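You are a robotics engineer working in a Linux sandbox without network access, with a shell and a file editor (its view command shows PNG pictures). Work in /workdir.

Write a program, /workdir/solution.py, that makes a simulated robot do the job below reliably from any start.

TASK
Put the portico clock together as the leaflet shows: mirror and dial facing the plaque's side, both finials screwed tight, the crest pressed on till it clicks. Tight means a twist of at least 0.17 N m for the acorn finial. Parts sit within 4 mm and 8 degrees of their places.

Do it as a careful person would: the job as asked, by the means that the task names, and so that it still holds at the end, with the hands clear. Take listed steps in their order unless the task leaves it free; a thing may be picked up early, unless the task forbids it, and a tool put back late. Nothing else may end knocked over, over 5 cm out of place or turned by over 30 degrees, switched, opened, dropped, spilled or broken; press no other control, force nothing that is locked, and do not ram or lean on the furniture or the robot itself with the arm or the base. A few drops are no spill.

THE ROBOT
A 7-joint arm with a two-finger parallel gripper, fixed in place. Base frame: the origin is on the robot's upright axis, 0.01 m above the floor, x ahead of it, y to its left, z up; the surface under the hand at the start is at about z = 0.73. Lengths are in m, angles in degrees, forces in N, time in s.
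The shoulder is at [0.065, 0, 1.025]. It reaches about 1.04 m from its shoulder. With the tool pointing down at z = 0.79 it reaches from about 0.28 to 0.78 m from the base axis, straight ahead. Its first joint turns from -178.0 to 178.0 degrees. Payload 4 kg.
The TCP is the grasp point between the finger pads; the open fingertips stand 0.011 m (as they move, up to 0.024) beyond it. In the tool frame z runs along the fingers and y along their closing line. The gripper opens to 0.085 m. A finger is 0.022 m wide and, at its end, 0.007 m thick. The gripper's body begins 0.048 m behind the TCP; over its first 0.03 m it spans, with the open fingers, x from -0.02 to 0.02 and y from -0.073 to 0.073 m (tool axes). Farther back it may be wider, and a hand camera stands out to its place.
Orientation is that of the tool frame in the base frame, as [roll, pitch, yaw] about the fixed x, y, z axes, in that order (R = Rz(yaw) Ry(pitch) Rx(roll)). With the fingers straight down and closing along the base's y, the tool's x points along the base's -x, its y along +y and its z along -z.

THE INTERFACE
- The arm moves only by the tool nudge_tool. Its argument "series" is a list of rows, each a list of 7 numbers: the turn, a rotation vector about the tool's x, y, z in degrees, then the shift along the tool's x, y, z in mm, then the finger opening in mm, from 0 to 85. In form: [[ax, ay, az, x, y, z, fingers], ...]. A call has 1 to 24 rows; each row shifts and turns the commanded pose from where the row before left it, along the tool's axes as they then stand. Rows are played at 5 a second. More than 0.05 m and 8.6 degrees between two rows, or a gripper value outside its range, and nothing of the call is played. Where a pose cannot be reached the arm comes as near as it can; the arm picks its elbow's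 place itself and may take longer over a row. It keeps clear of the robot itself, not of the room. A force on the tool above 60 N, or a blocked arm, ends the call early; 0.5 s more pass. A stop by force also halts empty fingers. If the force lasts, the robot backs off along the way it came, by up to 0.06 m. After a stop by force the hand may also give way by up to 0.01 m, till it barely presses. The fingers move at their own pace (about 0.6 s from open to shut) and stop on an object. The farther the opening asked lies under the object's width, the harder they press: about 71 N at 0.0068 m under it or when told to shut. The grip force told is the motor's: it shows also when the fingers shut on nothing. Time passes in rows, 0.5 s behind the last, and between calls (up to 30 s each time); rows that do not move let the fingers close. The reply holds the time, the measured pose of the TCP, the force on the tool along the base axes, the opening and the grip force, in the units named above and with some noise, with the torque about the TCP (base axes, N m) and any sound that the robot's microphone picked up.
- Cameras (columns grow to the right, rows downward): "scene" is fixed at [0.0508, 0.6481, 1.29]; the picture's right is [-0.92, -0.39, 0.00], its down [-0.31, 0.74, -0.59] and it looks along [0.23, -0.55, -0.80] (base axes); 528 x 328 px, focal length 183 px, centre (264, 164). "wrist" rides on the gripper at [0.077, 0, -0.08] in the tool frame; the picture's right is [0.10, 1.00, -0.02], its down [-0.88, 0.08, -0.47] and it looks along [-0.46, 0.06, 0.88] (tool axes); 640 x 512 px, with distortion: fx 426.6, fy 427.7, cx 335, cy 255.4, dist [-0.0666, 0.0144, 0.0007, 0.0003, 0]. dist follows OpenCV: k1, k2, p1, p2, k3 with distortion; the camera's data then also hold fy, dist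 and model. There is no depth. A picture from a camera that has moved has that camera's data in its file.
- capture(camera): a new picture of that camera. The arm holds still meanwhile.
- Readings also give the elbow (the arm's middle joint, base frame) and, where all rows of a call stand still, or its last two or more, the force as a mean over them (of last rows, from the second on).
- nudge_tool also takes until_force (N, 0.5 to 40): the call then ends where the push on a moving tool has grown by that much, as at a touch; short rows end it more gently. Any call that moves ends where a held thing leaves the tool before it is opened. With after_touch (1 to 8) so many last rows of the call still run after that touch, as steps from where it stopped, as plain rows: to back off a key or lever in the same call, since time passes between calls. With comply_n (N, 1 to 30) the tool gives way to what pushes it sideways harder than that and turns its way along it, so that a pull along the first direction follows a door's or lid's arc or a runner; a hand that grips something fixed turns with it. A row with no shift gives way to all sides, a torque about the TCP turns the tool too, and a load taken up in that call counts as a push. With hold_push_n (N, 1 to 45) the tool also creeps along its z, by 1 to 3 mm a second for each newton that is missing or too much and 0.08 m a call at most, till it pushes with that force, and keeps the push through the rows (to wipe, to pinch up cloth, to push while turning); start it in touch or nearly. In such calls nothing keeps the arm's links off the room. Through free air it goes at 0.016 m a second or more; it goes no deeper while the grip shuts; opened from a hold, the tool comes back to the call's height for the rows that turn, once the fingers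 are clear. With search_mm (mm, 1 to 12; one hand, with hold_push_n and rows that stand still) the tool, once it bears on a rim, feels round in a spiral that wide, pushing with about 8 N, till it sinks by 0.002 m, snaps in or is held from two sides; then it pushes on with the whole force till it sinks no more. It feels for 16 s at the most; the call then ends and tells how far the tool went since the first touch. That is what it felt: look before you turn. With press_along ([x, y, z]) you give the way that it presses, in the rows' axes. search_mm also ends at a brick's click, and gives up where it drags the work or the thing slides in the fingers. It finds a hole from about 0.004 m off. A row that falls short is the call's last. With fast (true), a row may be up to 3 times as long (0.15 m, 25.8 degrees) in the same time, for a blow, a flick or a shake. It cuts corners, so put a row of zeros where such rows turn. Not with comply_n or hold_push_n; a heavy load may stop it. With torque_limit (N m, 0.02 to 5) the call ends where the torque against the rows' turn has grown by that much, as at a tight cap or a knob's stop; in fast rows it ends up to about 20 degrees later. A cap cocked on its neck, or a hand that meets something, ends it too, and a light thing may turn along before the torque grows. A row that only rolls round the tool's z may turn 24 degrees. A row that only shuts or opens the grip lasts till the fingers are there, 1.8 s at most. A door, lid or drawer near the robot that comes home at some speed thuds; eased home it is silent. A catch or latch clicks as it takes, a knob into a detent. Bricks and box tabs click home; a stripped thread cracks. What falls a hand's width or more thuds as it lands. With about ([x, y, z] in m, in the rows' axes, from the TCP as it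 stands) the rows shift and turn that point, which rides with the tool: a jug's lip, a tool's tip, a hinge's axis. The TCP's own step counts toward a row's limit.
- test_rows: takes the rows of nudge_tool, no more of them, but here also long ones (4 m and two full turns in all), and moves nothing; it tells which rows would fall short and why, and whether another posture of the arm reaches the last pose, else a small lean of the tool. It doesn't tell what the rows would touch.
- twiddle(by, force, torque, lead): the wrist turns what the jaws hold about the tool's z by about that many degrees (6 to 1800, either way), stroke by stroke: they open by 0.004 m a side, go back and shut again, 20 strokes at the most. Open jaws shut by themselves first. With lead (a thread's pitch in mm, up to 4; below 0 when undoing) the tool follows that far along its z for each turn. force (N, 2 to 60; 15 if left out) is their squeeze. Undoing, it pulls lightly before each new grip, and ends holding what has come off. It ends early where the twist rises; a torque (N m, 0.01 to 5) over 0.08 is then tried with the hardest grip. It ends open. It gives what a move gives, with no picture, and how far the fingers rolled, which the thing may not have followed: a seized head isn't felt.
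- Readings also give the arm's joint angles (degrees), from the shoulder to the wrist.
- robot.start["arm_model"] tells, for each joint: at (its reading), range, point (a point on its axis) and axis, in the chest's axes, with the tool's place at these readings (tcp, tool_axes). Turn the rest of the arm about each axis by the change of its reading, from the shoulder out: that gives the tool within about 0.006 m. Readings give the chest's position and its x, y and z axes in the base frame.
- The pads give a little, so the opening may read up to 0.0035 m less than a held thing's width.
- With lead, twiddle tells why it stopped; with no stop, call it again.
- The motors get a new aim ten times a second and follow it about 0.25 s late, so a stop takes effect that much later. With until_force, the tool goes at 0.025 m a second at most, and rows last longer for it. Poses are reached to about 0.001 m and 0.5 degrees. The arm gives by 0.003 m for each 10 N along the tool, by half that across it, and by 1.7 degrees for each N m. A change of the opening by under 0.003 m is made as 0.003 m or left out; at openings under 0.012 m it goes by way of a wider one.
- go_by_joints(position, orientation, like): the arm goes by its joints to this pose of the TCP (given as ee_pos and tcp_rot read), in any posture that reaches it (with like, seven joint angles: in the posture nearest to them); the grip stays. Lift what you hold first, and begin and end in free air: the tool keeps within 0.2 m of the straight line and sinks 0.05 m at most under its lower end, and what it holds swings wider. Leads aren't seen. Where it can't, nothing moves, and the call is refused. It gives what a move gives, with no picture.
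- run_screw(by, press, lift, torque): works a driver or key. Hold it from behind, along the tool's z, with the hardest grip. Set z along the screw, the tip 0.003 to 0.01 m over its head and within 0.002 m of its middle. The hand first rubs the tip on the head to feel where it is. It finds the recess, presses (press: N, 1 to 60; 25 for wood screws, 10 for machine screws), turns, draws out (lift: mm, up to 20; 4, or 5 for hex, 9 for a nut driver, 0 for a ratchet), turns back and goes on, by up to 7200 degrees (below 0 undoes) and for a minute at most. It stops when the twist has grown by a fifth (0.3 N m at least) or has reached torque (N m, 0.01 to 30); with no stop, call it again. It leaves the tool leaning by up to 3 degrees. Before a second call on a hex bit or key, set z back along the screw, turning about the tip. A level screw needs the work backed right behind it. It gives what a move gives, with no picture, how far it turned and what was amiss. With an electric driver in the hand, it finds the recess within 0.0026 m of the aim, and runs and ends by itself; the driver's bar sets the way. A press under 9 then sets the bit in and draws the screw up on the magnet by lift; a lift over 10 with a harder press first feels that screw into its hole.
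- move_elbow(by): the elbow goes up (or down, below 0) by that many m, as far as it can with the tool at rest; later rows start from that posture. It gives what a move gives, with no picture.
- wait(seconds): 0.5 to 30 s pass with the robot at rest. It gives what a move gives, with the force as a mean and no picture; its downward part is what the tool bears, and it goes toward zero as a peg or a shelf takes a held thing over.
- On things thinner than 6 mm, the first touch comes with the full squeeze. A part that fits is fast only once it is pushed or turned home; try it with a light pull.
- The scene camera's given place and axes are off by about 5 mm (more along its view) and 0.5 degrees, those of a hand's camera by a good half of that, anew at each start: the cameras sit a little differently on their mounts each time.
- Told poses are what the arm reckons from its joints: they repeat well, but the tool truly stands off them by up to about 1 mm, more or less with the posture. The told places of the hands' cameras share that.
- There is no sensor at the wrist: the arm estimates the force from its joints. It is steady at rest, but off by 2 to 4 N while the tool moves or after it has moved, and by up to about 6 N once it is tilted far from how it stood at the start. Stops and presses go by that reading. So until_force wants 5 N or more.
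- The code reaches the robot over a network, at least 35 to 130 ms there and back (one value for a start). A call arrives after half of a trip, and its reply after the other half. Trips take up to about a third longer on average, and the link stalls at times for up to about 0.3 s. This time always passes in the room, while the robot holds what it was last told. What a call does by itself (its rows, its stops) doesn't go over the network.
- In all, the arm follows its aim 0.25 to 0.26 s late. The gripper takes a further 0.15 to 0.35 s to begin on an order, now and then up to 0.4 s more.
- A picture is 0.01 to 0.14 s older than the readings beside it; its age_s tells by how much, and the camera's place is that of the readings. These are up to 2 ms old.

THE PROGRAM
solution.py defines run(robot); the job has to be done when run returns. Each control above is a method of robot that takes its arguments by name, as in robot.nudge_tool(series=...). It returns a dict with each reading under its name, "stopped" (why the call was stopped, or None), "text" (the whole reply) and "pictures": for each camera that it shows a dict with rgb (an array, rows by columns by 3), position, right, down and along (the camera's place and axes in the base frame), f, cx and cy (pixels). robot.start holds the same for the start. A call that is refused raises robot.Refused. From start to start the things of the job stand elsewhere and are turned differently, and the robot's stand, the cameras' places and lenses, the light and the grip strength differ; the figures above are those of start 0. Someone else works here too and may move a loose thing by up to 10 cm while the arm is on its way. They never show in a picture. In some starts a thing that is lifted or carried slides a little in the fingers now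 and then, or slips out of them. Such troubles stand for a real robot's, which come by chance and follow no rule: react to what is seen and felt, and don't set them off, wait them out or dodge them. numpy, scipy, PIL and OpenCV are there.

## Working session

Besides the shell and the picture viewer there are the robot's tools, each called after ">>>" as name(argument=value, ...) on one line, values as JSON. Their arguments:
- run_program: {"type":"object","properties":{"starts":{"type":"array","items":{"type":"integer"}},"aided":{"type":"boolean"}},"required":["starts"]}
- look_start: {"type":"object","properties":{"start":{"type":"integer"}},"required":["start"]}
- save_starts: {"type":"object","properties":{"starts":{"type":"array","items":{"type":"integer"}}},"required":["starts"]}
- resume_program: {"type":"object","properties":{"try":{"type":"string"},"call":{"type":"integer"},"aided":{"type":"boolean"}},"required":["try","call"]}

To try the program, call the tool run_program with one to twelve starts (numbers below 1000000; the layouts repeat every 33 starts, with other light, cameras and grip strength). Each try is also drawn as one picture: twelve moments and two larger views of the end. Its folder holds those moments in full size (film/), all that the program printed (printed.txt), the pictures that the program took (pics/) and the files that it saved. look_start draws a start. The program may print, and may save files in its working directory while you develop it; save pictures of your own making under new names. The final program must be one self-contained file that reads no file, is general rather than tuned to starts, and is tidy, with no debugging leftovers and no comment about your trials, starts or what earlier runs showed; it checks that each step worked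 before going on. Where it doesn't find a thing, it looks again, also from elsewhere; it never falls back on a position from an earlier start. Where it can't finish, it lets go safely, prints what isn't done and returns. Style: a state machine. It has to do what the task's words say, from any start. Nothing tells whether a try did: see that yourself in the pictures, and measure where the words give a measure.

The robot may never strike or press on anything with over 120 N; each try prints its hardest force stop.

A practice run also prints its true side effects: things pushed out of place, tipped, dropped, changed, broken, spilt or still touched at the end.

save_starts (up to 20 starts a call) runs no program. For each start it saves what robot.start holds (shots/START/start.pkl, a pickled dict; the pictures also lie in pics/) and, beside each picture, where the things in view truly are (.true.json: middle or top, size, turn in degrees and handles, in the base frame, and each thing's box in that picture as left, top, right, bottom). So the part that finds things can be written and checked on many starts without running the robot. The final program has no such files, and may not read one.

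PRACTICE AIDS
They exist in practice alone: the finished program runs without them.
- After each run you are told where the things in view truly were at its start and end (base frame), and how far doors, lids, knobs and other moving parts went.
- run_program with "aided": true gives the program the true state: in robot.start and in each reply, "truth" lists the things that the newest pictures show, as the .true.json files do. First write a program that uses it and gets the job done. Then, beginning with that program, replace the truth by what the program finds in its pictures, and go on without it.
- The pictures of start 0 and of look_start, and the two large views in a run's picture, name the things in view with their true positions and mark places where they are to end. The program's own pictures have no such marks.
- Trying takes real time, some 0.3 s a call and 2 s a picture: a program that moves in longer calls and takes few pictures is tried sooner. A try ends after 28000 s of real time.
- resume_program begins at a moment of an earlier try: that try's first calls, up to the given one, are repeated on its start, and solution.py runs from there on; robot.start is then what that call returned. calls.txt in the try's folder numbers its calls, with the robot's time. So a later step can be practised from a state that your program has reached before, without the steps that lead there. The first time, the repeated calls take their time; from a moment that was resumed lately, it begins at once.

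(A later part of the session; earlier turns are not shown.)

```bash
cd /workdir && cat dev/devrun.py dev/devlog.py; cat S.sh Z.sh build.sh; cat exp.py | head -50; cat resume.txt
```

```text
from sol import *
import resource,devlog,pickle,os,traceback,time,sol
from devlog import *
def save(m,state,n):
    r,rep=m.arm.robot,m.arm.reply;m.arm.robot=None;m.arm.reply={k:v for k,v in rep.items() if k not in('pictures','truth')}
    pickle.dump((m,state.name),open(f'st_{n:04d}.pk','wb'));m.arm.robot=r
def run(robot):
    cv2.setNumThreads(1)
    try:
        import signal
        def alarm(*a): raise RuntimeError('dev alarm')
        signal.signal(signal.SIGALRM,alarm);signal.alarm(LIMIT+300)
    except Exception as e: log('no alarm',e)
    DROPS=os.path.exists('/workdir/DROPS') and open('/workdir/DROPS').read().split();dropped=[];rng=np.random.default_rng()
    robot=Logged(robot);ROBOT[0]=robot
    sol.print=lambda *a:log('PRINT',*a) if not str(a[0]).split(':')[0].isupper() else None
    if robot.start['time_s']>0:
        name,n,*rest=open('/workdir/resume.txt').read().split();robot.n=int(n)
        m,state=pickle.load(open(f'/workdir/runs/{name}/st_{int(n):04d}.pk','rb'));m.arm.robot=robot;robot.last=m.arm.reply;state=State[state]
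        if rest:
            exec(open(rest[0]).read(),{**globals(),'m':m,'arm':m.arm,'scene':m.scene,'robot':robot});return
    else: m,state=Assembly(robot),State.SURVEY
    try:
        for _ in range(600):
            if state is State.DONE or time.time()-T0>LIMIT: break
            robot.drop=None
            if DROPS and state is State.CARRY and len(dropped)<int(DROPS[1]) and m.transfer.thing.kind not in dropped and rng.uniform()<float(DROPS[0])*(1+(m.transfer.thing.kind in('urn','mirror','bridge','drum','crest'))):
                try: n=int(norm((m.arm.pose-m.goal(0))[:3,3])/.028)+8
                except Exception: n=10
                robot.drop=int(rng.integers(0,n));dropped.append(m.transfer.thing.kind)
            save(m,state,robot.n);log(f'== {state.name} @{robot.n} cpu{time.process_time():.0f} rss{resource.getrusage(0).ru_maxrss//1024}');state=m.advance(state)
        if robot.truth: robot.r.capture and final(robot.r.capture(camera='scene')['truth'])
    except Exception: log(traceback.format_exc());print(traceback.format_exc()[-300:])
    log('END',len(m.todo),'left; calls',robot.n,'sim',robot.last['time_s'],'real',round(time.time()-T0),'cpu',round(time.process_time()),'rss',resource.getrusage(0).ru_maxrss//1024)
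    print(len(m.todo),'left')
"""development wrapper: logs calls and keeps the pictures"""
import pickle,time,numpy as np
import os
T0=time.time();F=None;LIMIT=int(open('/workdir/limit.txt').read())
def log(*a):
    global F
    if F is None: F=open('log.txt','w')
    print(*a,file=F,flush=True)
class Logged:
    def __init__(s,robot): s.r=robot;s.start=robot.start;s.Refused=robot.Refused;s.n=0;s.last=robot.start;s.truth=robot.start.get('truth');s.vf=open('views.pk','wb');s.npic=0;s.drop=None
    def __getattr__(s,name):
        def f(**k):
            if s.n>1300 or time.time()-T0>LIMIT or os.path.exists('/workdir/STOP'): log('GUARD');raise RuntimeError('dev guard: too long')
            if s.drop is not None and name=='nudge_tool':
                if s.drop<len(k['series']):
                    j=s.drop;s.drop=None;rows=[list(r) for r in k['series'][:j+3]];o=rows[0][6]
                    for r in rows[j:]: r[6]=min(85,o+19)
                    log('DROPPED');f(series=rows+[[0]*6+[rows[-1][6]]]);r=dict(f(series=[[0]*6+[o]]*2));r['stopped']='the held thing left the tool';return r
                s.drop-=len(k['series'])
            try: r=getattr(s.r,name)(**k)
            except s.Refused as e: log('  REFUSED',name,e); raise
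            s.n+=1
            if 'truth' in r: s.truth=r['truth']
            if name=='capture':
                pickle.dump((s.n,{a:b for a,b in r['pictures'][k['camera']].items() if a!='rgb'},{a:b for a,b in s.last.items() if a not in('pictures','truth')},r.get('truth')),s.vf);s.vf.flush()
                log(f'  #{s.n} capture v{s.npic}');s.npic+=1
            elif 'ee_pos' in r:
                s.last=r
                skip=('time_s','ee_pos','tcp_rot','contact_force','moment','grip_width','grasp_force','joint angles','elbow','joints allow','chest','mean force')
                extra=' | '.join(l for l in r['text'].split('\n') if not l.startswith(skip))
                o={a:(np.round(b,2).tolist()) for a,b in k.items() if a not in('series','position','orientation','like')}
                log(f"  #{s.n} {name[:5]}{len(k.get('series',[])) or ''} {o or ''} t{r['time_s']}/{time.time()-T0:.0f} p{r['ee_pos']} F{r.get('mean force',r['contact_force'])} M{r['moment'][2]} w{r['grip_width']*1000:.1f}/{r['grasp_force']:.0f} q{np.round(r['joint angles']).astype(int).tolist()} {extra}".replace(', ',','))
            return r
        return f
def show(E):
    from scipy.spatial.transform import Rotation
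    return str(np.r_[E[:3,3]*1e3,Rotation.from_matrix(E[:3,:3]).as_rotvec(degrees=True)].round(1).tolist()).replace(' ','')

ROBOT=[None]
NAMES={'clock plinth':'plinth','round column base':'base','alabaster column':'column','square capital':'capital','clock bridge':'bridge','clock mirror':'mirror','blue urn':'urn','clock drum':'drum','acorn finial':'finial','pine cone crest':'crest'}
def compare(thing):
    """log believed middle minus true centre"""
    import sol
    if thing is None or not ROBOT[0].truth: return
    m=thing.placed(sol.SHAPES[thing.kind].middle-(thing.kind=='plinth')*np.array([0,0,.00285]))
    c=[t for t in ROBOT[0].truth if NAMES.get(t['name'])==thing.kind]
    if c:
        t=min(c,key=lambda t:np.linalg.norm(m-t['centre']))
        log('   truth',thing.kind,((m-t['centre'])*1e3).round(1).tolist(),'tilt',round(sol.angle_between(thing.pose[:3,2],sol.UP),1),t['tilt'],'yaw',round(sol.bearing(thing.pose[:3,0]),1),t['yaw'],{k:v for k,v in t.items() if k not in('name','centre','size','yaw','tilt','box','foot_top_z')} or '')
def final(truth):
    pickle.dump(truth,open('final.pk','wb'))

def yaws(m):
    import sol
    r=ROBOT[0]
    if not r.truth or not os.path.exists('/workdir/YAWS'): return
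    r.capture(camera='wrist');p=m.arm.pose[:3,3]
    f=min([t for t in r.truth if t['name']=='acorn finial'],key=lambda t:np.linalg.norm(p-t['centre']),default={'yaw':None})
    log('yaws',round(sol.bearing(m.arm.pose[:3,0])),f['yaw'],[t['yaw'] for t in r.truth if t['name'] in('clock bridge','clock plinth')],m.arm.moment)
#!/bin/bash
# short story of a run
for r in "$@"; do echo "--- $r"; grep -E '^(==|PLAN|TROUBLE|BLOCKED|STUCK|GONE|DROPPED|END|PRINT|GUARD|missing|inspect|found at|Traceback|[A-Za-z]*Error)|REFUSED|heard' /workdir/runs/$r/log.txt | awk '/^==/{at=$3;next} /REFUSED/{if(at!=ra)printf " R%s",at; ra=at; next} /^PLAN/{k=$2 $3 $4; if(k!=last){printf "%s", " " $2 ((index($3,$2)&&$4=="True,")?"":"<" $3 $5 ">")}; last=k; next} /heard/{printf " [%s%s]", $1, substr($0,index($0,"heard")+6,6);next} /^BLOCKED/{printf " B";next} /^STUCK/{printf " S%s",$3;next} /^found at/{printf " F";next} /^inspect/{printf " I%s",$3;next} {last="";print "\n  " at, substr($0,1,110)}' | tr -d "'(" | grep -v '^$' | head -40; done
#!/bin/bash
# compact log between two calls: z, force, j7 only
awk -v a=$2 -v b=$3 '/^== /{n=substr($3,2)+0} n>=a&&n<=b' runs/$1/log.txt | sed -E "s/ p\[[^]]*,([0-9.]+)\]/ z\1/; s/q\[[^]]*,(-?[0-9]+)\]/j\1/; s/ t([0-9]+)[0-9.]*\/[0-9]+/ t\1/; s/'press_along': \[[^]]*\],?//; s/; the commanded pose is now the measured one//; s/'hold_push_n'/push/; s/'torque_limit'/tl/; s/'until_force'/uf/; s/ cpu.*//" | grep -v capture | cut -c1-${4:-200}
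#!/bin/bash
cd /workdir; cat dev/m[0-9]*.py > dev/sol.py
def tr():
    robot.capture(camera='wrist')
    log('   T',[(t['name'][:9],t['centre'],t['yaw'],t['tilt']) for t in robot.truth if t['name'] in('clock plinth',) or (t['name']=='acorn finial' and t['centre'][2]>.85)],'h',round(m.height/MM,1))
def roll(a,per,**o):
    n=int(np.ceil(abs(a)/per));return arm.call('nudge_tool',series=[[0,0,a/n,0,0,0,arm.opening/MM]]*n,**o)
def mom():
    M=[robot.r.wait(seconds=.5)['moment'][2] for _ in range(5)];log('   M',M);return np.mean(M)
shut=arm.opening
for i in range(4):
    if arm.twiddle(900,.07,1.25)[1]: break
tr()
roll(arm.joints[6]-40,24)
for tq,push in ((.2,15),(.25,15),(.3,15),(.35,15),(.45,15),(.45,0)):
    arm.set_fingers(shut)
    a=mom()
    if push: arm.push_down(push,rows=4)
    roll(36 if push else 12,1.5,torque_limit=tq,**({'hold_push_n':push} if push else {}))
    b=mom()
    arm.set_fingers(32*MM);c=mom();log('TWIST',round(b-a,3),round(b-c,3));tr()
    arm.call('nudge_tool',series=[[0,0,0,0,0,-20,32]]);log('h',round(m.height/MM,1))
    arm.call('nudge_tool',series=[[0,0,0,0,0,m.height/MM-1,32]])
015_start134 404 /workdir/exp.py
```

```bash
cd /workdir && ls runs | tail -30; for r in runs/021_* runs/024_*; do echo $r; grep -E '^(twists|screwed)' $r/log.txt | cut -c1-140; done
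```

```text
018_start0
019_start0
020_start132
020_start133
020_start134
020_start135
020_start141
020_start142
020_start144
020_start146
021_start132
021_start134
021_start135
021_start136
021_start137
021_start138
021_start139
021_start140
021_start143
022_start138
023_start138
024_start145
024_start147
024_start148
024_start149
024_start150
024_start151
024_start152
024_start153
024_start154
runs/021_start132
screwed to 5.3 False
screwed to 3.9 False
screwed to 3.1 True
twists [-0.1  -0.15  0.12] [0.11 0.14 0.38 0.24 0.26 0.22 0.12 0.37 0.3  0.4 ] True
screwed to 5.8 False
screwed to 3.0 False
screwed to 1.9 True
twists [-0.09  0.01  0.02] [-0.04  0.16 -0.02  0.33  0.33  0.18  0.23  0.04  0.45  0.33] True
runs/021_start134
screwed to 6.9 False
screwed to 5.2 False
screwed to 4.0 True
twists [0.07 0.02 0.03] [0.04 0.14 0.1  0.15 0.16 0.18 0.5  0.54] True
screwed to 5.2 False
screwed to 3.2 False
screwed to 0.9 False
screwed to 0.7 True
twists [0.   0.01 0.03] [0.14 0.21 0.14 0.3  0.46 0.63] True
runs/021_start135
screwed to 4.9 False
screwed to 2.1 False
screwed to 2.1 True
twists [0.05 0.01 0.02] [ 0.2  -0.01  0.21  0.22  0.2   0.34  0.13  0.39  0.47] True
runs/021_start136
screwed to 7.0 False
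screwed to 4.8 False
screwed to 3.7 True
twists [0.06 0.05 0.05] [0.24 0.28 0.37 0.41] True
screwed to 6.3 False
screwed to 4.5 False
screwed to 3.4 True
twists [0.03 0.03 0.13] [0.11 0.09 0.13 0.22 0.22 0.18 0.32 0.4  0.44] True
runs/021_start137
screwed to 7.1 False
screwed to 5.3 False
screwed to 3.5 False
screwed to 3.8 True
twists [0.15 0.18 0.14] [0.   0.09 0.16 0.18 0.3  0.36 0.48] True
screwed to 7.9 False
screwed to 5.3 False
screwed to 3.9 True
twists [0.13 0.2  0.15] [0.12 0.2  0.29 0.32 0.25 0.38] True
runs/021_start138
runs/021_start139
screwed to 5.8 False
screwed to 4.4 False
screwed to 2.6 False
screwed to 2.3 True
twists [0.01 0.   0.01] [0.16 0.15 0.23 0.37 0.43] True
screwed to 5.6 False
screwed to 4.1 False
screwed to 2.1 False
screwed to 1.5 True
twists [ 0.01  0.04 -0.06] [-0.01  0.17  0.17  0.32  0.3   0.54] True
runs/021_start140
screwed to 4.6 False
screwed to 1.3 False
screwed to 1.1 True
twists [-0.22 -0.24 -0.25] [0.19 0.35 0.25 0.49] True
screwed to 5.1 False
screwed to 2.6 False
screwed to 2.4 True
twists [-0.07 -0.02 -0.08] [0.01 0.16 0.34 0.37 0.43] True
runs/021_start143
screwed to 5.6 False
screwed to 2.7 False
screwed to 1.2 True
twists [0.04 0.12 0.06] [0.1  0.11 0.2  0.15 0.35 0.09 0.35 0.45 0.69] True
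screwed to 5.5 False
screwed to 2.9 False
screwed to 3.1 True
twists [-0.17 -0.12 -0.03] [0.11 0.18 0.32 0.39 0.3 ] True
runs/024_start145
screwed to 5.3 False
screwed to 3.3 False
screwed to 2.3 True
twists [-0.18 -0.17 -0.23] [0.05 0.16 0.25 0.32 0.14 0.12 0.08 0.05 0.26 0.28] False
screwed to 1.6 True
twists [-0.1   0.07 -0.16] [0.03 0.02 0.12 0.01 0.   0.02 0.04 0.07 0.25 0.08] False
screwed to -3.6 True
twists [-0.2  -0.14 -0.25] [0.06 0.18 0.17 0.11 0.12 0.25 0.34 0.41] True
screwed to 4.9 False
screwed to 1.9 False
screwed to 1.7 True
twists [-0.27 -0.33 -0.23] [0.1  0.17 0.17 0.38 0.41] True
runs/024_start147
screwed to 4.2 False
screwed to 0.1 False
screwed to -1.6 True
twists [0.08 0.07 0.08] [0.21 0.25 0.31 0.43] True
screwed to 3.4 False
screwed to -0.1 False
screwed to -2.8 True
twists [0.06 0.02 0.07] [0.09 0.11 0.1  0.15 0.14 0.19 0.22 0.1  0.14 0.27] False
screwed to 0.3 True
twists [0.14 0.19 0.14] [0.21 0.34 0.38 0.44] True
runs/024_start148
screwed to 5.3 False
screwed to 2.2 False
screwed to 1.9 True
twists [-0.02 -0.01 -0.08] [0.17 0.17 0.41 0.43] True
screwed to 4.2 False
screwed to 2.3 False
screwed to 0.5 True
twists [-0.02  0.16  0.09] [0.06 0.12 0.44 0.33] True
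runs/024_start149
screwed to 6.0 False
screwed to 2.9 False
screwed to -0.0 True
twists [ 0.04  0.03 -0.03] [ 0.03 -0.   -0.    0.15  0.03  0.06  0.2   0.13  0.28  0.31] False
screwed to -1.4 True
twists [-0.04 -0.09 -0.04] [0.34 0.36 0.44 0.26] True
screwed to 5.6 False
screwed to 2.2 False
screwed to 0.9 True
twists [-0.03 -0.06 -0.09] [0.06 0.03 0.29 0.26 0.42] True
runs/024_start150
runs/024_start151
runs/024_start152
screwed to 5.8 False
screwed to 3.5 False
screwed to 2.2 True
twists [0.16 0.22 0.13] [0.12 0.27 0.31 0.06 0.38 0.5 ] True
screwed to 6.7 False
screwed to 5.6 False
screwed to 4.9 True
twists [0.31 0.16 0.38] [0.22 0.25 0.05 0.26 0.54 0.71] True
runs/024_start153
runs/024_start154
```

```bash
cd /workdir && for r in runs/024_start145 runs/024_start147 runs/024_start149 runs/024_start152; do echo $r; grep -E '^(twists|screwed|yaws)|twidd' $r/log.txt | awk '/^yaws/{printf "%s/%s/%s/%s  ",$2,$3,$4,$NF;next}{print ""; print}' | sed -E 's/ p\[.*q\[[^]]*\]//; s/; the commanded pose is now the measured one//' | grep -v '^$' | cut -c1-330 | grep -v "^screwed"; done
```

```text
runs/024_start145
  #337 twidd {'by': 900,'torque': 0.07,'lead': 1.25} t739.2/1430 fingers rolled: 720.0 | strokes: 5
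  #338 twidd {'by': 900,'torque': 0.07,'lead': 1.25} t805.7/1710 fingers rolled: 720.0 | strokes: 5
  #339 twidd {'by': 900,'torque': 0.07,'lead': 1.25} t862.7/1913 fingers rolled: 477.0 | strokes: 5 | stopped: the twist at the wrist rose to the torque asked for
-31/-99.0/[137.0,/-0.23  -35/-104.0/[136.0,/-0.14  -39/-108.0/[136.0,/-0.03  -44/-112.0/[136.0,/0.06  -48/-115.0/[136.0,/0.13  -53/-116.0/[136.0,/-0.05  -57/-116.0/[136.0,/-0.07  -62/-116.0/[136.0,/-0.11  -66/-116.0/[136.0,/-0.14  -71/-116.0/[136.0,/0.07  -75/-120.0/[136.0,/0.09  
twists [-0.18 -0.17 -0.23] [0.05 0.16 0.25 0.32 0.14 0.12 0.08 0.05 0.26 0.28] False
  #383 twidd {'by': 900,'torque': 0.07,'lead': 1.25} t929.2/2068 fingers rolled: 0.0 | strokes: 2 | stopped: the twist at the wrist rose to the torque asked for
177/-120.0/[134.0,/-0.16  173/-120.0/[134.0,/-0.03  168/-121.0/[134.0,/-0.04  164/-121.0/[134.0,/0.06  159/-121.0/[134.0,/-0.05  155/-121.0/[134.0,/-0.06  150/-125.0/[134.0,/-0.04  146/-129.0/[134.0,/-0.02  141/-134.0/[134.0,/0.01  137/-138.0/[131.0,/0.19  132/-143.0/[126.0,/0.02  
twists [-0.1   0.07 -0.16] [0.03 0.02 0.12 0.01 0.   0.02 0.04 0.07 0.25 0.08] False
  #409 twidd {'by': 900,'torque': 0.07,'lead': 1.25} t957.2/2228 fingers rolled: 0.0 | strokes: 2 | stopped: the twist at the wrist rose to the torque asked for
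132/-151.0/[118.0,/-0.25  128/-154.0/[116.0,/-0.14  124/-159.0/[112.0,/-0.02  119/-163.0/[107.0,/-0.03  115/-168.0/[103.0,/-0.09  110/-172.0/[98.0,/-0.08  105/-177.0/[94.0,/0.05  101/179.0/[90.0,/0.14  97/175.0/[85.0,/0.21  
twists [-0.2  -0.14 -0.25] [0.06 0.18 0.17 0.11 0.12 0.25 0.34 0.41] True
  #483 twidd {'by': 900,'torque': 0.07,'lead': 1.25} t1142.2/2657 fingers rolled: 900.0 | strokes: 6
  #484 twidd {'by': 900,'torque': 0.07,'lead': 1.25} t1212.8/2807 fingers rolled: 900.0 | strokes: 6
  #485 twidd {'by': 900,'torque': 0.07,'lead': 1.25} t1237.8/2863 fingers rolled: 120.0 | strokes: 3 | stopped: the twist at the wrist rose to the torque asked for
-44/-78.0/[85.0,/-0.23  -48/-78.0/[85.0,/-0.18  -52/-78.0/[85.0,/-0.11  -57/-82.0/[85.0,/-0.11  -61/-85.0/[85.0,/0.1  -65/-89.0/[85.0,/0.13  
twists [-0.27 -0.33 -0.23] [0.1  0.17 0.17 0.38 0.41] True
runs/024_start147
  #319 twidd {'by': 900,'torque': 0.07,'lead': 1.25} t719.9/1321 fingers rolled: 890.0 | strokes: 6
  #320 twidd {'by': 900,'torque': 0.07,'lead': 1.25} t791.3/1546 fingers rolled: 890.0 | strokes: 6
  #321 twidd {'by': 900,'torque': 0.07,'lead': 1.25} t830.0/1669 fingers rolled: 322.0 | strokes: 4 | stopped: the twist at the wrist rose to the torque asked for
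-34/95.0/[41.0,/0.08  -39/91.0/[41.0,/0.29  -43/86.0/[41.0,/0.33  -47/82.0/[41.0,/0.39  -52/78.0/[41.0,/0.51  
twists [0.08 0.07 0.08] [0.21 0.25 0.31 0.43] True
  #383 twidd {'by': 900,'torque': 0.07,'lead': 1.25} t992.9/1950 fingers rolled: 900.0 | strokes: 6
  #384 twidd {'by': 900,'torque': 0.07,'lead': 1.25} t1052.1/2072 fingers rolled: 740.0 | strokes: 5
  #385 twidd {'by': 900,'torque': 0.07,'lead': 1.25} t1103.9/2192 fingers rolled: 476.0 | strokes: 5 | stopped: the twist at the wrist rose to the torque asked for
-20/-61.0/[39.0,/0.07  -24/-64.0/[39.0,/0.14  -29/-69.0/[39.0,/0.16  -33/-73.0/[39.0,/0.15  -38/-78.0/[39.0,/0.2  -42/-81.0/[39.0,/0.19  -46/-85.0/[39.0,/0.24  -51/-86.0/[39.0,/0.27  -56/-86.0/[39.0,/0.15  -60/-87.0/[39.0,/0.19  -64/-89.0/[38.0,/0.32  
twists [0.06 0.02 0.07] [0.09 0.11 0.1  0.15 0.14 0.19 0.22 0.1  0.14 0.27] False
  #428 twidd {'by': 900,'torque': 0.07,'lead': 1.25} t1166.6/2351 fingers rolled: 2.0 | strokes: 2 | stopped: the twist at the wrist rose to the torque asked for
-17/-92.0/[28.0,/0.14  -20/-95.0/[28.0,/0.37  -25/-99.0/[28.0,/0.5  -29/-102.0/[27.0,/0.54  -34/-103.0/[27.0,/0.6  
twists [0.14 0.19 0.14] [0.21 0.34 0.38 0.44] True
runs/024_start149
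  #551 twidd {'by': 900,'torque': 0.07,'lead': 1.25} t1275.7/1987 fingers rolled: 880.0 | strokes: 6
  #552 twidd {'by': 900,'torque': 0.07,'lead': 1.25} t1347.3/2182 fingers rolled: 900.0 | strokes: 6
  #553 twidd {'by': 900,'torque': 0.07,'lead': 1.25} t1398.8/2324 fingers rolled: 502.0 | strokes: 5 | stopped: the twist at the wrist rose to the torque asked for
-42/152.0/[134.0,/-0.03  -46/149.0/[134.0,/0.04  -51/149.0/[134.0,/0.01  -55/147.0/[134.0,/0.01  -60/143.0/[134.0,/0.16  -64/139.0/[134.0,/0.04  -69/134.0/[134.0,/0.07  -73/130.0/[134.0,/0.21  -78/125.0/[134.0,/0.14  -82/122.0/[134.0,/0.29  -87/118.0/[134.0,/0.32  
twists [ 0.04  0.03 -0.03] [ 0.03 -0.   -0.    0.15  0.03  0.06  0.2   0.13  0.28  0.31] False
  #579 twidd {'by': 900,'torque': 0.07,'lead': 1.25} t1426.9/2479 fingers rolled: 0.0 | strokes: 2 | stopped: the twist at the wrist rose to the torque asked for
-22/117.0/[134.0,/-0.04  -26/114.0/[134.0,/0.28  -30/114.0/[134.0,/0.3  -35/114.0/[134.0,/0.38  -39/114.0/[134.0,/0.2  
twists [-0.04 -0.09 -0.04] [0.34 0.36 0.44 0.26] True
  #685 twidd {'by': 900,'torque': 0.07,'lead': 1.25} t1689.5/2890 fingers rolled: 890.0 | strokes: 6
  #686 twidd {'by': 900,'torque': 0.07,'lead': 1.25} t1761.1/3036 fingers rolled: 890.0 | strokes: 6
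  #687 twidd {'by': 900,'torque': 0.07,'lead': 1.25} t1812.1/3140 fingers rolled: 502.0 | strokes: 5 | stopped: the twist at the wrist rose to the torque asked for
-28/-100.0/[134.0,/-0.09  -32/-104.0/[134.0,/0.0  -36/-108.0/[134.0,/-0.03  -41/-112.0/[134.0,/0.23  -45/-115.0/[134.0,/0.2  -50/-118.0/[134.0,/0.36  
twists [-0.03 -0.06 -0.09] [0.06 0.03 0.29 0.26 0.42] True
runs/024_start152
  #346 twidd {'by': 900,'torque': 0.07,'lead': 1.25} t815.1/1450 fingers rolled: 900.0 | strokes: 6
  #347 twidd {'by': 900,'torque': 0.07,'lead': 1.25} t888.1/1717 fingers rolled: 900.0 | strokes: 6
  #348 twidd {'by': 900,'torque': 0.07,'lead': 1.25} t928.2/1864 fingers rolled: 342.0 | strokes: 4 | stopped: the twist at the wrist rose to the torque asked for
-1/127.0/[-22.0,/0.13  -5/123.0/[-22.0,/0.29  -10/118.0/[-22.0,/0.44  -14/114.0/[-22.0,/0.48  -18/110.0/[-22.0,/0.23  -23/105.0/[-22.0,/0.55  -27/101.0/[-22.0,/0.67  
twists [0.16 0.22 0.13] [0.12 0.27 0.31 0.06 0.38 0.5 ] True
  #430 twidd {'by': 900,'torque': 0.07,'lead': 1.25} t1129.5/2222 fingers rolled: 900.0 | strokes: 6
  #431 twidd {'by': 900,'torque': 0.07,'lead': 1.25} t1202.1/2396 fingers rolled: 900.0 | strokes: 6
  #432 twidd {'by': 900,'torque': 0.07,'lead': 1.25} t1249.7/2505 fingers rolled: 371.0 | strokes: 5 | stopped: the twist at the wrist rose to the torque asked for
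26/-132.0/[-22.0,/0.38  22/-136.0/[-22.0,/0.5  18/-140.0/[-22.0,/0.53  13/-144.0/[-22.0,/0.33  9/-148.0/[-22.0,/0.54  4/-152.0/[-22.0,/0.82  0/-154.0/[-22.0,/0.99  
twists [0.31 0.16 0.38] [0.22 0.25 0.05 0.26 0.54 0.71] True
```

```bash
cd /workdir && ls runs | head -60 | tr '\n' ' '; for r in runs/016_* runs/017_*; do echo $r; sed -E "s/ p\[[^]]*,([0-9.]+)\]/ z\1/; s/q\[[^]]*,(-?[0-9]+)\]/j\1/; s/ t([0-9]+)[0-9.]*\/[0-9]+/ t\1/; s/'press_along': \[[^]]*\],?//; s/; the commanded pose is now the measured one//" $r/log.txt | grep -E "torque|TWIST|   T |   M " | cut -c1-220 | head -40; done
```

```text
002_start1 004_start4 005_start4 006_start3 006_start5 007_start24 007_start3 007_start4 008_start66 008_start67 008_start68 008_start70 008_start71 008_start73 008_start74 008_start83 008_start89 008_start91 008_start94 008_start98 009_start100 009_start103 009_start131 010_start10 010_start12 010_start14 010_start16 011_start10 011_start12 011_start14 011_start2 012_start14 013_start14 014_start14 015_start134 015_start142 015_start144 015_start146 016_start134 017_start134 018_start0 019_start0 020_start132 020_start133 020_start134 020_start135 020_start141 020_start142 020_start144 020_start146 021_start132 021_start134 021_start135 021_start136 021_start137 021_start138 021_start139 021_start140 021_start143 022_start138 runs/016_start134
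  #405 nudge11 {'hold_push_n': 10,'torque_limit': 0.1} t895 z0.9281 F[-1.7,0.9,-2.3] M-0.02 w22.4/38 j-55 stopped in row 6: the torque grew by the amount asked
   T [('clock pli', [0.536, 0.332, 0.823], -137.0, 0), ('clock bri', [0.536, 0.332, 0.893], 44.0, 0), ('acorn fin', [0.484, 0.284, 0.917], -32.0, 0)] h 8.4
   T [('clock pli', [0.536, 0.332, 0.823], -137.0, 0), ('clock bri', [0.536, 0.332, 0.893], 44.0, 0), ('acorn fin', [0.484, 0.284, 0.917], -32.0, 0)] h 8.0
  #412 nudge18 {'hold_push_n': 10,'torque_limit': 0.1} t909 z0.9276 F[-3.8,-1.9,8.6] M-0.09 w22.4/38 j-100 
   T [('clock pli', [0.536, 0.332, 0.823], -137.0, 0), ('clock bri', [0.536, 0.332, 0.893], 44.0, 0), ('acorn fin', [0.484, 0.284, 0.917], 120.0, 0)] h 0.5
  #417 nudge19 {'hold_push_n': 10,'torque_limit': 0.1} t918 z0.9206 F[-2.3,-1.0,-2.9] M-0.04 w22.4/38 j86 stopped in row 2: the torque grew by the amount asked
   T [('clock pli', [0.536, 0.332, 0.823], -137.0, 0), ('clock bri', [0.536, 0.332, 0.893], 44.0, 0), ('acorn fin', [0.484, 0.284, 0.917], 109.0, 0)] h 1.0
  #424 nudge16 {'hold_push_n': 15,'torque_limit': 0.12} t930 z0.92 F[-7.3,-3.9,15.9] M-0.17 w22.0/38 j26 
   T [('clock pli', [0.537, 0.333, 0.823], -137.0, 0), ('clock bri', [0.537, 0.332, 0.893], 44.0, 0), ('acorn fin', [0.485, 0.284, 0.916], 86.0, 0)] h 0.3
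  #430 nudge16 {'hold_push_n': 15,'torque_limit': 0.17} t941 z0.92 F[-10.3,-2.8,15.5] M-0.07 w22.0/38 j5 
   T [('clock pli', [0.537, 0.333, 0.823], -137.0, 0), ('clock bri', [0.537, 0.332, 0.893], 44.0, 0), ('acorn fin', [0.485, 0.284, 0.916], 61.0, 0)] h 0.3
  #436 nudge16 {'hold_push_n': 15,'torque_limit': 0.21} t952 z0.9199 F[-4.9,-2.4,15.4] M-0.04 w22.0/37 j-16 
   T [('clock pli', [0.537, 0.333, 0.823], -137.0, 0), ('clock bri', [0.537, 0.332, 0.893], 44.0, 0), ('acorn fin', [0.486, 0.284, 0.916], 37.0, 0)] h 0.3
  #442 nudge16 {'hold_push_n': 15,'torque_limit': 0.25} t962 z0.9202 F[-3.8,-3.7,16.0] M-0.06 w22.0/38 j-36 
   T [('clock pli', [0.537, 0.333, 0.823], -137.0, 0), ('clock bri', [0.537, 0.332, 0.893], 44.0, 0), ('acorn fin', [0.486, 0.284, 0.916], 13.0, 0)] h 0.6
  #448 nudge16 {'hold_push_n': 15,'torque_limit': 0.3} t972 z0.9202 F[-6.2,-4.3,15.6] M-0.06 w22.0/38 j-57 
   T [('clock pli', [0.537, 0.333, 0.823], -137.0, 0), ('clock bri', [0.537, 0.332, 0.893], 44.0, 0), ('acorn fin', [0.486, 0.284, 0.916], -11.0, 0)] h 0.7
  #454 nudge16 {'hold_push_n': 15,'torque_limit': 0.35} t982 z0.9202 F[-5.3,-1.2,13.0] M-0.04 w22.0/38 j-78 
   T [('clock pli', [0.537, 0.333, 0.823], -137.0, 0), ('clock bri', [0.537, 0.332, 0.893], 44.0, 0), ('acorn fin', [0.486, 0.284, 0.916], -35.0, 0)] h 0.6
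runs/017_start134
  #405 twidd {'by': 900,'torque': 0.07,'lead': 1.25} t954 z0.9264 F[-0.99,0.29,-1.31] M-0.08 w34.4/0 j-163 fingers rolled: 900.0 | strokes: 6
  #406 twidd {'by': 900,'torque': 0.07,'lead': 1.25} t1013 z0.9242 F[-1.23,0.27,-2.12] M-0.08 w34.4/0 j-176 fingers rolled: 740.0 | strokes: 5
  #407 twidd {'by': 900,'torque': 0.07,'lead': 1.25} t1091 z0.9223 F[0.14,0.73,-3.99] M-0.11 w34.4/0 j-20 fingers rolled: 759.0 | strokes: 7 | stopped: the twist at the wrist rose to the torque asked for
   T [('clock pli', [0.536, 0.331, 0.823], -136.0, 0), ('acorn fin', [0.485, 0.282, 0.91], 136.0, 0)] h 2.6
   M [0.02, 0.0, 0.01, 0.01, 0.0]
  #412 nudge24 {'torque_limit': 0.2,'hold_push_n': 15} t1104 z0.9225 F[-3.8,-0.7,-1.5] M0.06 w22.4/38 j5 stopped in row 8: the torque grew by the amount asked
   M [0.0, 0.03, -0.03, 0.01, -0.02]
   M [0.03, 0.02, 0.01, 0.03, 0.02]
TWIST -0.01 -0.024
   T [('clock pli', [0.536, 0.331, 0.823], -136.0, 0), ('acorn fin', [0.485, 0.281, 0.91], 126.0, 0)] h 2.8
   M [-0.08, -0.06, -0.08, -0.04, -0.02]
  #419 nudge24 {'torque_limit': 0.25,'hold_push_n': 15} t1128 z0.9198 F[-1.4,0.1,0.0] M-0.1 w22.4/38 j3 stopped in row 3: the torque grew by the amount asked
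   M [-0.08, 0.13, -0.02, -0.08, -0.09]
   M [0.03, 0.03, 0.02, 0.01, 0.0]
TWIST 0.028 -0.046
   T [('clock pli', [0.536, 0.331, 0.823], -136.0, 0), ('acorn fin', [0.485, 0.281, 0.91], 124.0, 0)] h 0.1
   M [-0.03, 0.07, 0.06, -0.03, 0.18]
  #426 nudge24 {'torque_limit': 0.3,'hold_push_n': 15} t1154 z0.9213 F[-0.7,-1.5,-1.4] M-0.09 w22.4/38 j-3 stopped in row 6: the torque grew by the amount asked
   M [0.05, -0.11, 0.16, -0.06, 0.16]
   M [0.03, 0.02, 0.03, 0.04, 0.05]
TWIST -0.01 0.006
   T [('clock pli', [0.536, 0.331, 0.823], -136.0, 0), ('acorn fin', [0.485, 0.281, 0.91], 117.0, 0)] h 1.6
   M [0.15, 0.09, 0.09, 0.16, -0.13]
  #433 nudge24 {'torque_limit': 0.35,'hold_push_n': 15} t1178 z0.9206 F[-1.0,-0.3,-1.7] M-0.27 w22.4/38 j-4 stopped in row 3: the torque grew by the amount asked
   M [-0.17, 0.06, 0.13, 0.1, 0.05]
   M [0.03, 0.03, 0.03, 0.03, 0.03]
TWIST -0.038 0.004
   T [('clock pli', [0.536, 0.331, 0.823], -136.0, 0), ('acorn fin', [0.485, 0.281, 0.91], 116.0, 0)] h 0.9
   M [0.17, 0.02, -0.15, -0.11, 0.02]
  #440 nudge24 {'torque_limit': 0.45,'hold_push_n': 15} t1203 z0.9211 F[-1.6,0.9,-3.6] M-0.03 w22.4/38 j-6 stopped in row 4: the torque grew by the amount asked
   M [0.24, -0.14, 0.13, 0.16, 0.24]
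   M [0.01, 0.04, 0.04, 0.02, 0.05]
TWIST 0.136 0.094
   T [('clock pli', [0.536, 0.331, 0.823], -136.0, 0), ('acorn fin', [0.485, 0.281, 0.91], 113.0, 0)] h 1.4
   M [0.26, -0.07, 0.09, 0.15, 0.08]
  #446 nudge8 {'torque_limit': 0.45} t1227 z0.9204 F[-0.8,0.2,-0.8] M0.41 w22.0/37 j-16 
   M [0.03, -0.12, -0.15, -0.1, -0.11]
   M [-0.02, -0.03, -0.03, -0.04, -0.03]
TWIST -0.192 -0.06
   T [('clock pli', [0.544, 0.321, 0.823], -146.0, 0), ('acorn fin', [0.485, 0.281, 0.91], 102.0, 0)] h 0.7
```

```bash
cd /workdir && for r in runs/015_* runs/014_* ; do echo $r; sed -E "s/ p\[[^]]*,([0-9.]+)\]/ z\1/; s/q\[[^]]*,(-?[0-9]+)\]/j\1/; s/ t([0-9]+)[0-9.]*\/[0-9]+/ t\1/; s/'press_along': \[[^]]*\],?//; s/; the commanded pose is now the measured one//" $r/log.txt | grep -E "twidd" | cut -c1-260 | head -12; done; for r in runs/020_start132 runs/020_start133; do sed -E "s/ p\[[^]]*,([0-9.]+)\]/ z\1/; s/q\[[^]]*,(-?[0-9]+)\]/j\1/; s/ t([0-9]+)[0-9.]*\/[0-9]+/ t\1/; s/'press_along': \[[^]]*\],?//; s/; the commanded pose is now the measured one//" $r/log.txt | grep -E "torque_l" | cut -c1-200 | head -8; done
```

```text
runs/015_start134
  #405 twidd {'by': 900,'torque': 0.3,'lead': 1.25} t953 z0.9253 F[-0.05,0.26,-2.01] w34.4/0 j-163 fingers rolled: 900.0 | strokes: 6
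  #406 twidd {'by': 900,'torque': 0.3,'lead': 1.25} t1013 z0.9238 F[-1.59,-1.1,-2.74] w34.4/0 j-176 fingers rolled: 740.0 | strokes: 5
  #407 twidd {'by': 900,'torque': 0.3,'lead': 1.25} t1092 z0.9226 F[-1.17,0.14,-3.28] w34.0/0 j-92 fingers rolled: 840.0 | strokes: 7
  #408 twidd {'by': 900,'torque': 0.3,'lead': 1.25} t1119 z0.9222 F[-1.09,-0.8,-4.68] w34.0/0 j-26 heard: thud | fingers rolled: 139.0 | strokes: 4 | stopped: the twist at the wrist rose to the torque asked for
  #409 twidd {'by': 900,'torque': 0.3,'lead': 1.25} t1130 z0.9226 F[-0.41,0.71,-2.71] w33.2/0 j-33 fingers rolled: 1.0 | strokes: 2 | stopped: the twist at the wrist rose to the torque asked for
runs/015_start142
  #354 twidd {'by': 900,'torque': 0.3,'lead': 1.25} t784 z0.9325 F[1.18,-1.78,1.85] w33.3/0 j-155 fingers rolled: 900.0 | strokes: 6
  #355 twidd {'by': 900,'torque': 0.3,'lead': 1.25} t845 z0.9311 F[0.47,-0.07,0.31] w34.0/0 j-175 fingers rolled: 750.0 | strokes: 5
  #356 twidd {'by': 900,'torque': 0.3,'lead': 1.25} t885 z0.9309 F[2.04,-2.07,0.82] w33.3/0 j-86 fingers rolled: 296.0 | strokes: 4 | stopped: the twist at the wrist rose to the torque asked for
  #357 twidd {'by': 900,'torque': 0.3,'lead': 1.25} t896 z0.9311 F[-0.57,-2.02,2.07] w32.3/0 j-87 fingers rolled: 0.0 | strokes: 2 | stopped: the twist at the wrist rose to the torque asked for
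  #549 twidd {'by': 900,'torque': 0.3,'lead': 1.25} t1359 z0.9318 F[1.92,-1.6,0.45] w32.6/0 j-162 fingers rolled: 900.0 | strokes: 6
  #550 twidd {'by': 900,'torque': 0.3,'lead': 1.25} t1421 z0.9311 F[2.33,0.34,1.74] w32.6/0 j-176 fingers rolled: 740.0 | strokes: 5
  #551 twidd {'by': 900,'torque': 0.3,'lead': 1.25} t1462 z0.9305 F[0.62,0.4,1.73] w32.6/0 j-94 fingers rolled: 302.0 | strokes: 4 | stopped: the twist at the wrist rose to the torque asked for
  #552 twidd {'by': 900,'torque': 0.3,'lead': 1.25} t1474 z0.9306 F[2.72,-0.81,-0.12] w32.6/0 j-95 fingers rolled: 0.0 | strokes: 2 | stopped: the twist at the wrist rose to the torque asked for
runs/015_start144
runs/015_start146
  #376 twidd {'by': 900,'torque': 0.3,'lead': 1.25} t862 z0.9176 F[1.77,-2.75,-0.08] w34.8/0 j-171 fingers rolled: 900.0 | strokes: 6
  #377 twidd {'by': 900,'torque': 0.3,'lead': 1.25} t934 z0.9157 F[1.68,-0.33,-0.89] w34.3/0 j-172 fingers rolled: 900.0 | strokes: 6
  #378 twidd {'by': 900,'torque': 0.3,'lead': 1.25} t985 z0.9141 F[0.27,-1.22,-1.09] w34.8/0 j-78 fingers rolled: 487.0 | strokes: 5 | stopped: the twist at the wrist rose to the torque asked for
  #379 twidd {'by': 900,'torque': 0.3,'lead': 1.25} t997 z0.9142 F[2.21,-1.04,1.24] w34.3/0 j-88 fingers rolled: 1.0 | strokes: 2 | stopped: the twist at the wrist rose to the torque asked for
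  #456 twidd {'by': 900,'torque': 0.3,'lead': 1.25} t1219 z0.9188 F[-0.58,-0.97,-0.06] w35.2/0 j-168 fingers rolled: 900.0 | strokes: 6
  #457 twidd {'by': 900,'torque': 0.3,'lead': 1.25} t1290 z0.9167 F[-0.68,-0.37,-0.8] w35.2/0 j-168 fingers rolled: 900.0 | strokes: 6
  #458 twidd {'by': 900,'torque': 0.3,'lead': 1.25} t1342 z0.9157 F[0.6,-0.65,0.41] w34.8/0 j-61 fingers rolled: 460.0 | strokes: 5 | stopped: the twist at the wrist rose to the torque asked for
  #459 twidd {'by': 900,'torque': 0.3,'lead': 1.25} t1353 z0.9158 F[2.01,1.34,-2.04] w34.8/0 j-63 fingers rolled: 2.0 | strokes: 2 | stopped: the twist at the wrist rose to the torque asked for
runs/014_start14
  #341 twidd {'by': 1800,'torque': 0.07,'lead': 1.25} t749 z0.919 F[1.91,-0.64,0.09] w34.8/0 j-173 fingers rolled: 900.0 | strokes: 6
  #342 twidd {'by': 1800,'torque': 0.07,'lead': 1.25} t819 z0.9161 F[1.85,-0.99,-0.72] w34.8/0 j-172 fingers rolled: 900.0 | strokes: 6
  #344 twidd {'by': 720,'torque': 0.07,'lead': 1.25} t871 z0.9148 F[1.64,-0.66,-0.81] w35.2/0 j-43 fingers rolled: 425.0 | strokes: 5 | stopped: the twist at the wrist rose to the torque asked for
  #346 twidd {'by': 720,'torque': 0.12,'lead': 1.25} t883 z0.9149 F[1.62,-0.31,-1.02] w34.8/0 j-49 fingers rolled: 2.0 | strokes: 2 | stopped: the twist at the wrist rose to the torque asked for
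  #348 twidd {'by': 720,'torque': 0.17,'lead': 1.25} t894 z0.9148 F[0.59,-0.15,-1.36] w35.2/0 j-53 fingers rolled: 2.0 | strokes: 2 | stopped: the twist at the wrist rose to the torque asked for
  #350 twidd {'by': 720,'torque': 0.21,'lead': 1.25} t906 z0.9147 F[0.97,-1.31,-0.39] w35.2/0 j-57 fingers rolled: 2.0 | strokes: 2 | stopped: the twist at the wrist rose to the torque asked for
  #352 twidd {'by': 720,'torque': 0.25,'lead': 1.25} t917 z0.9148 F[-0.11,-0.41,-0.66] w34.8/0 j-57 fingers rolled: 0.0 | strokes: 2 | stopped: the twist at the wrist rose to the torque asked for
  #354 twidd {'by': 720,'torque': 0.3,'lead': 1.25} t929 z0.9148 F[1.66,-0.79,0.01] w34.8/0 j-59 fingers rolled: 1.0 | strokes: 2 | stopped: the twist at the wrist rose to the torque asked for
  #356 twidd {'by': 720,'torque': 0.35,'lead': 1.25} t940 z0.9148 F[1.44,-1.07,1.22] w34.8/0 j-61 fingers rolled: 1.0 | strokes: 2 | stopped: the twist at the wrist rose to the torque asked for
  #358 twidd {'by': 720,'torque': 0.42,'lead': 1.25} t954 z0.9146 F[0.73,-1.05,0.18] w34.8/0 j-44 fingers rolled: 31.0 | strokes: 2 | stopped: the twist at the wrist rose to the torque asked for
  #360 twidd {'by': 720,'torque': 0.5,'lead': 1.25} t980 z0.915 F[0.41,-1.31,-0.53] w34.3/0 j-16 fingers rolled: 141.0 | strokes: 4 | stopped: the twist at the wrist rose to the torque asked for
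  #362 twidd {'by': 720,'torque': 0.7,'lead': 1.25} t1045 z0.9146 F[0.04,-0.61,-0.31] w34.0/0 j-32 fingers rolled: 553.0 | strokes: 6 | stopped: the twist at the wrist rose to the torque asked for
  #403 nudge5 {'hold_push_n': 20,'torque_limit': 0.6} t1032 z0.9228 F[-4.4,-4.5,20.8] M-0.17 w24.4/53 j-77 
  #404 nudge5 {'hold_push_n': 20,'torque_limit': 0.6} t1033 z0.9228 F[-3.8,-5.1,19.2] M-0.05 w24.4/53 j-84 
  #405 nudge5 {'hold_push_n': 20,'torque_limit': 0.6} t1035 z0.9226 F[-5.7,-5.4,20.1] M-0.01 w24.4/53 j-90 
  #406 nudge5 {'hold_push_n': 20,'torque_limit': 0.55} t1037 z0.9226 F[-2.8,-4.1,18.9] M0.28 w24.4/53 j-97 
  #407 nudge5 {'hold_push_n': 20,'torque_limit': 0.45} t1038 z0.9227 F[0.2,-4.5,18.3] M0.16 w24.4/53 j-104 
  #408 nudge5 {'hold_push_n': 20,'torque_limit': 0.42} t1040 z0.9224 F[0.2,-3.9,20.9] M0.46 w24.4/53 j-111 
  #414 nudge5 {'hold_push_n': 20,'torque_limit': 0.6} t1060 z0.9222 F[-4.6,-2.4,2.0] M-0.27 w24.0/53 j-55 stopped in row 4: the torque grew by the amount asked
  #493 nudge5 {'hold_push_n': 20,'torque_limit': 0.6} t1224 z0.9191 F[-2.3,-0.6,2.9] M-0.02 w24.4/53 j25 stops so far: 7 | stopped in row 5: the torque grew by the amount asked
  #354 nudge5 {'hold_push_n': 20,'torque_limit': 0.6} t963 z0.9127 F[-4.4,-1.6,18.3] M0.11 w22.0/52 j-47 
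  #355 nudge5 {'hold_push_n': 20,'torque_limit': 0.6} t965 z0.9127 F[-5.5,-1.6,19.8] M0.09 w22.0/52 j-54 
  #356 nudge5 {'hold_push_n': 20,'torque_limit': 0.6} t966 z0.9126 F[-6.1,-2.0,18.7] M0.45 w22.0/52 j-60 
  #357 nudge5 {'hold_push_n': 20,'torque_limit': 0.55} t968 z0.9125 F[-4.8,-1.8,20.3] M0.38 w22.0/52 j-66 
  #358 nudge5 {'hold_push_n': 20,'torque_limit': 0.45} t970 z0.9121 F[-3.6,-0.3,18.0] M0.6 w22.0/51 j-72 
  #359 nudge5 {'hold_push_n': 20,'torque_limit': 0.42} t972 z0.9111 F[-4.1,-0.5,19.0] M0.59 w22.4/51 j-79 
  #365 nudge5 {'hold_push_n': 20,'torque_limit': 0.6} t994 z0.9113 F[-3.5,0.5,19.9] M0.38 w22.0/52 j-92 
  #366 nudge5 {'hold_push_n': 20,'torque_limit': 0.6} t996 z0.9109 F[-3.8,1.2,19.3] M0.35 w21.6/51 j-98 
```

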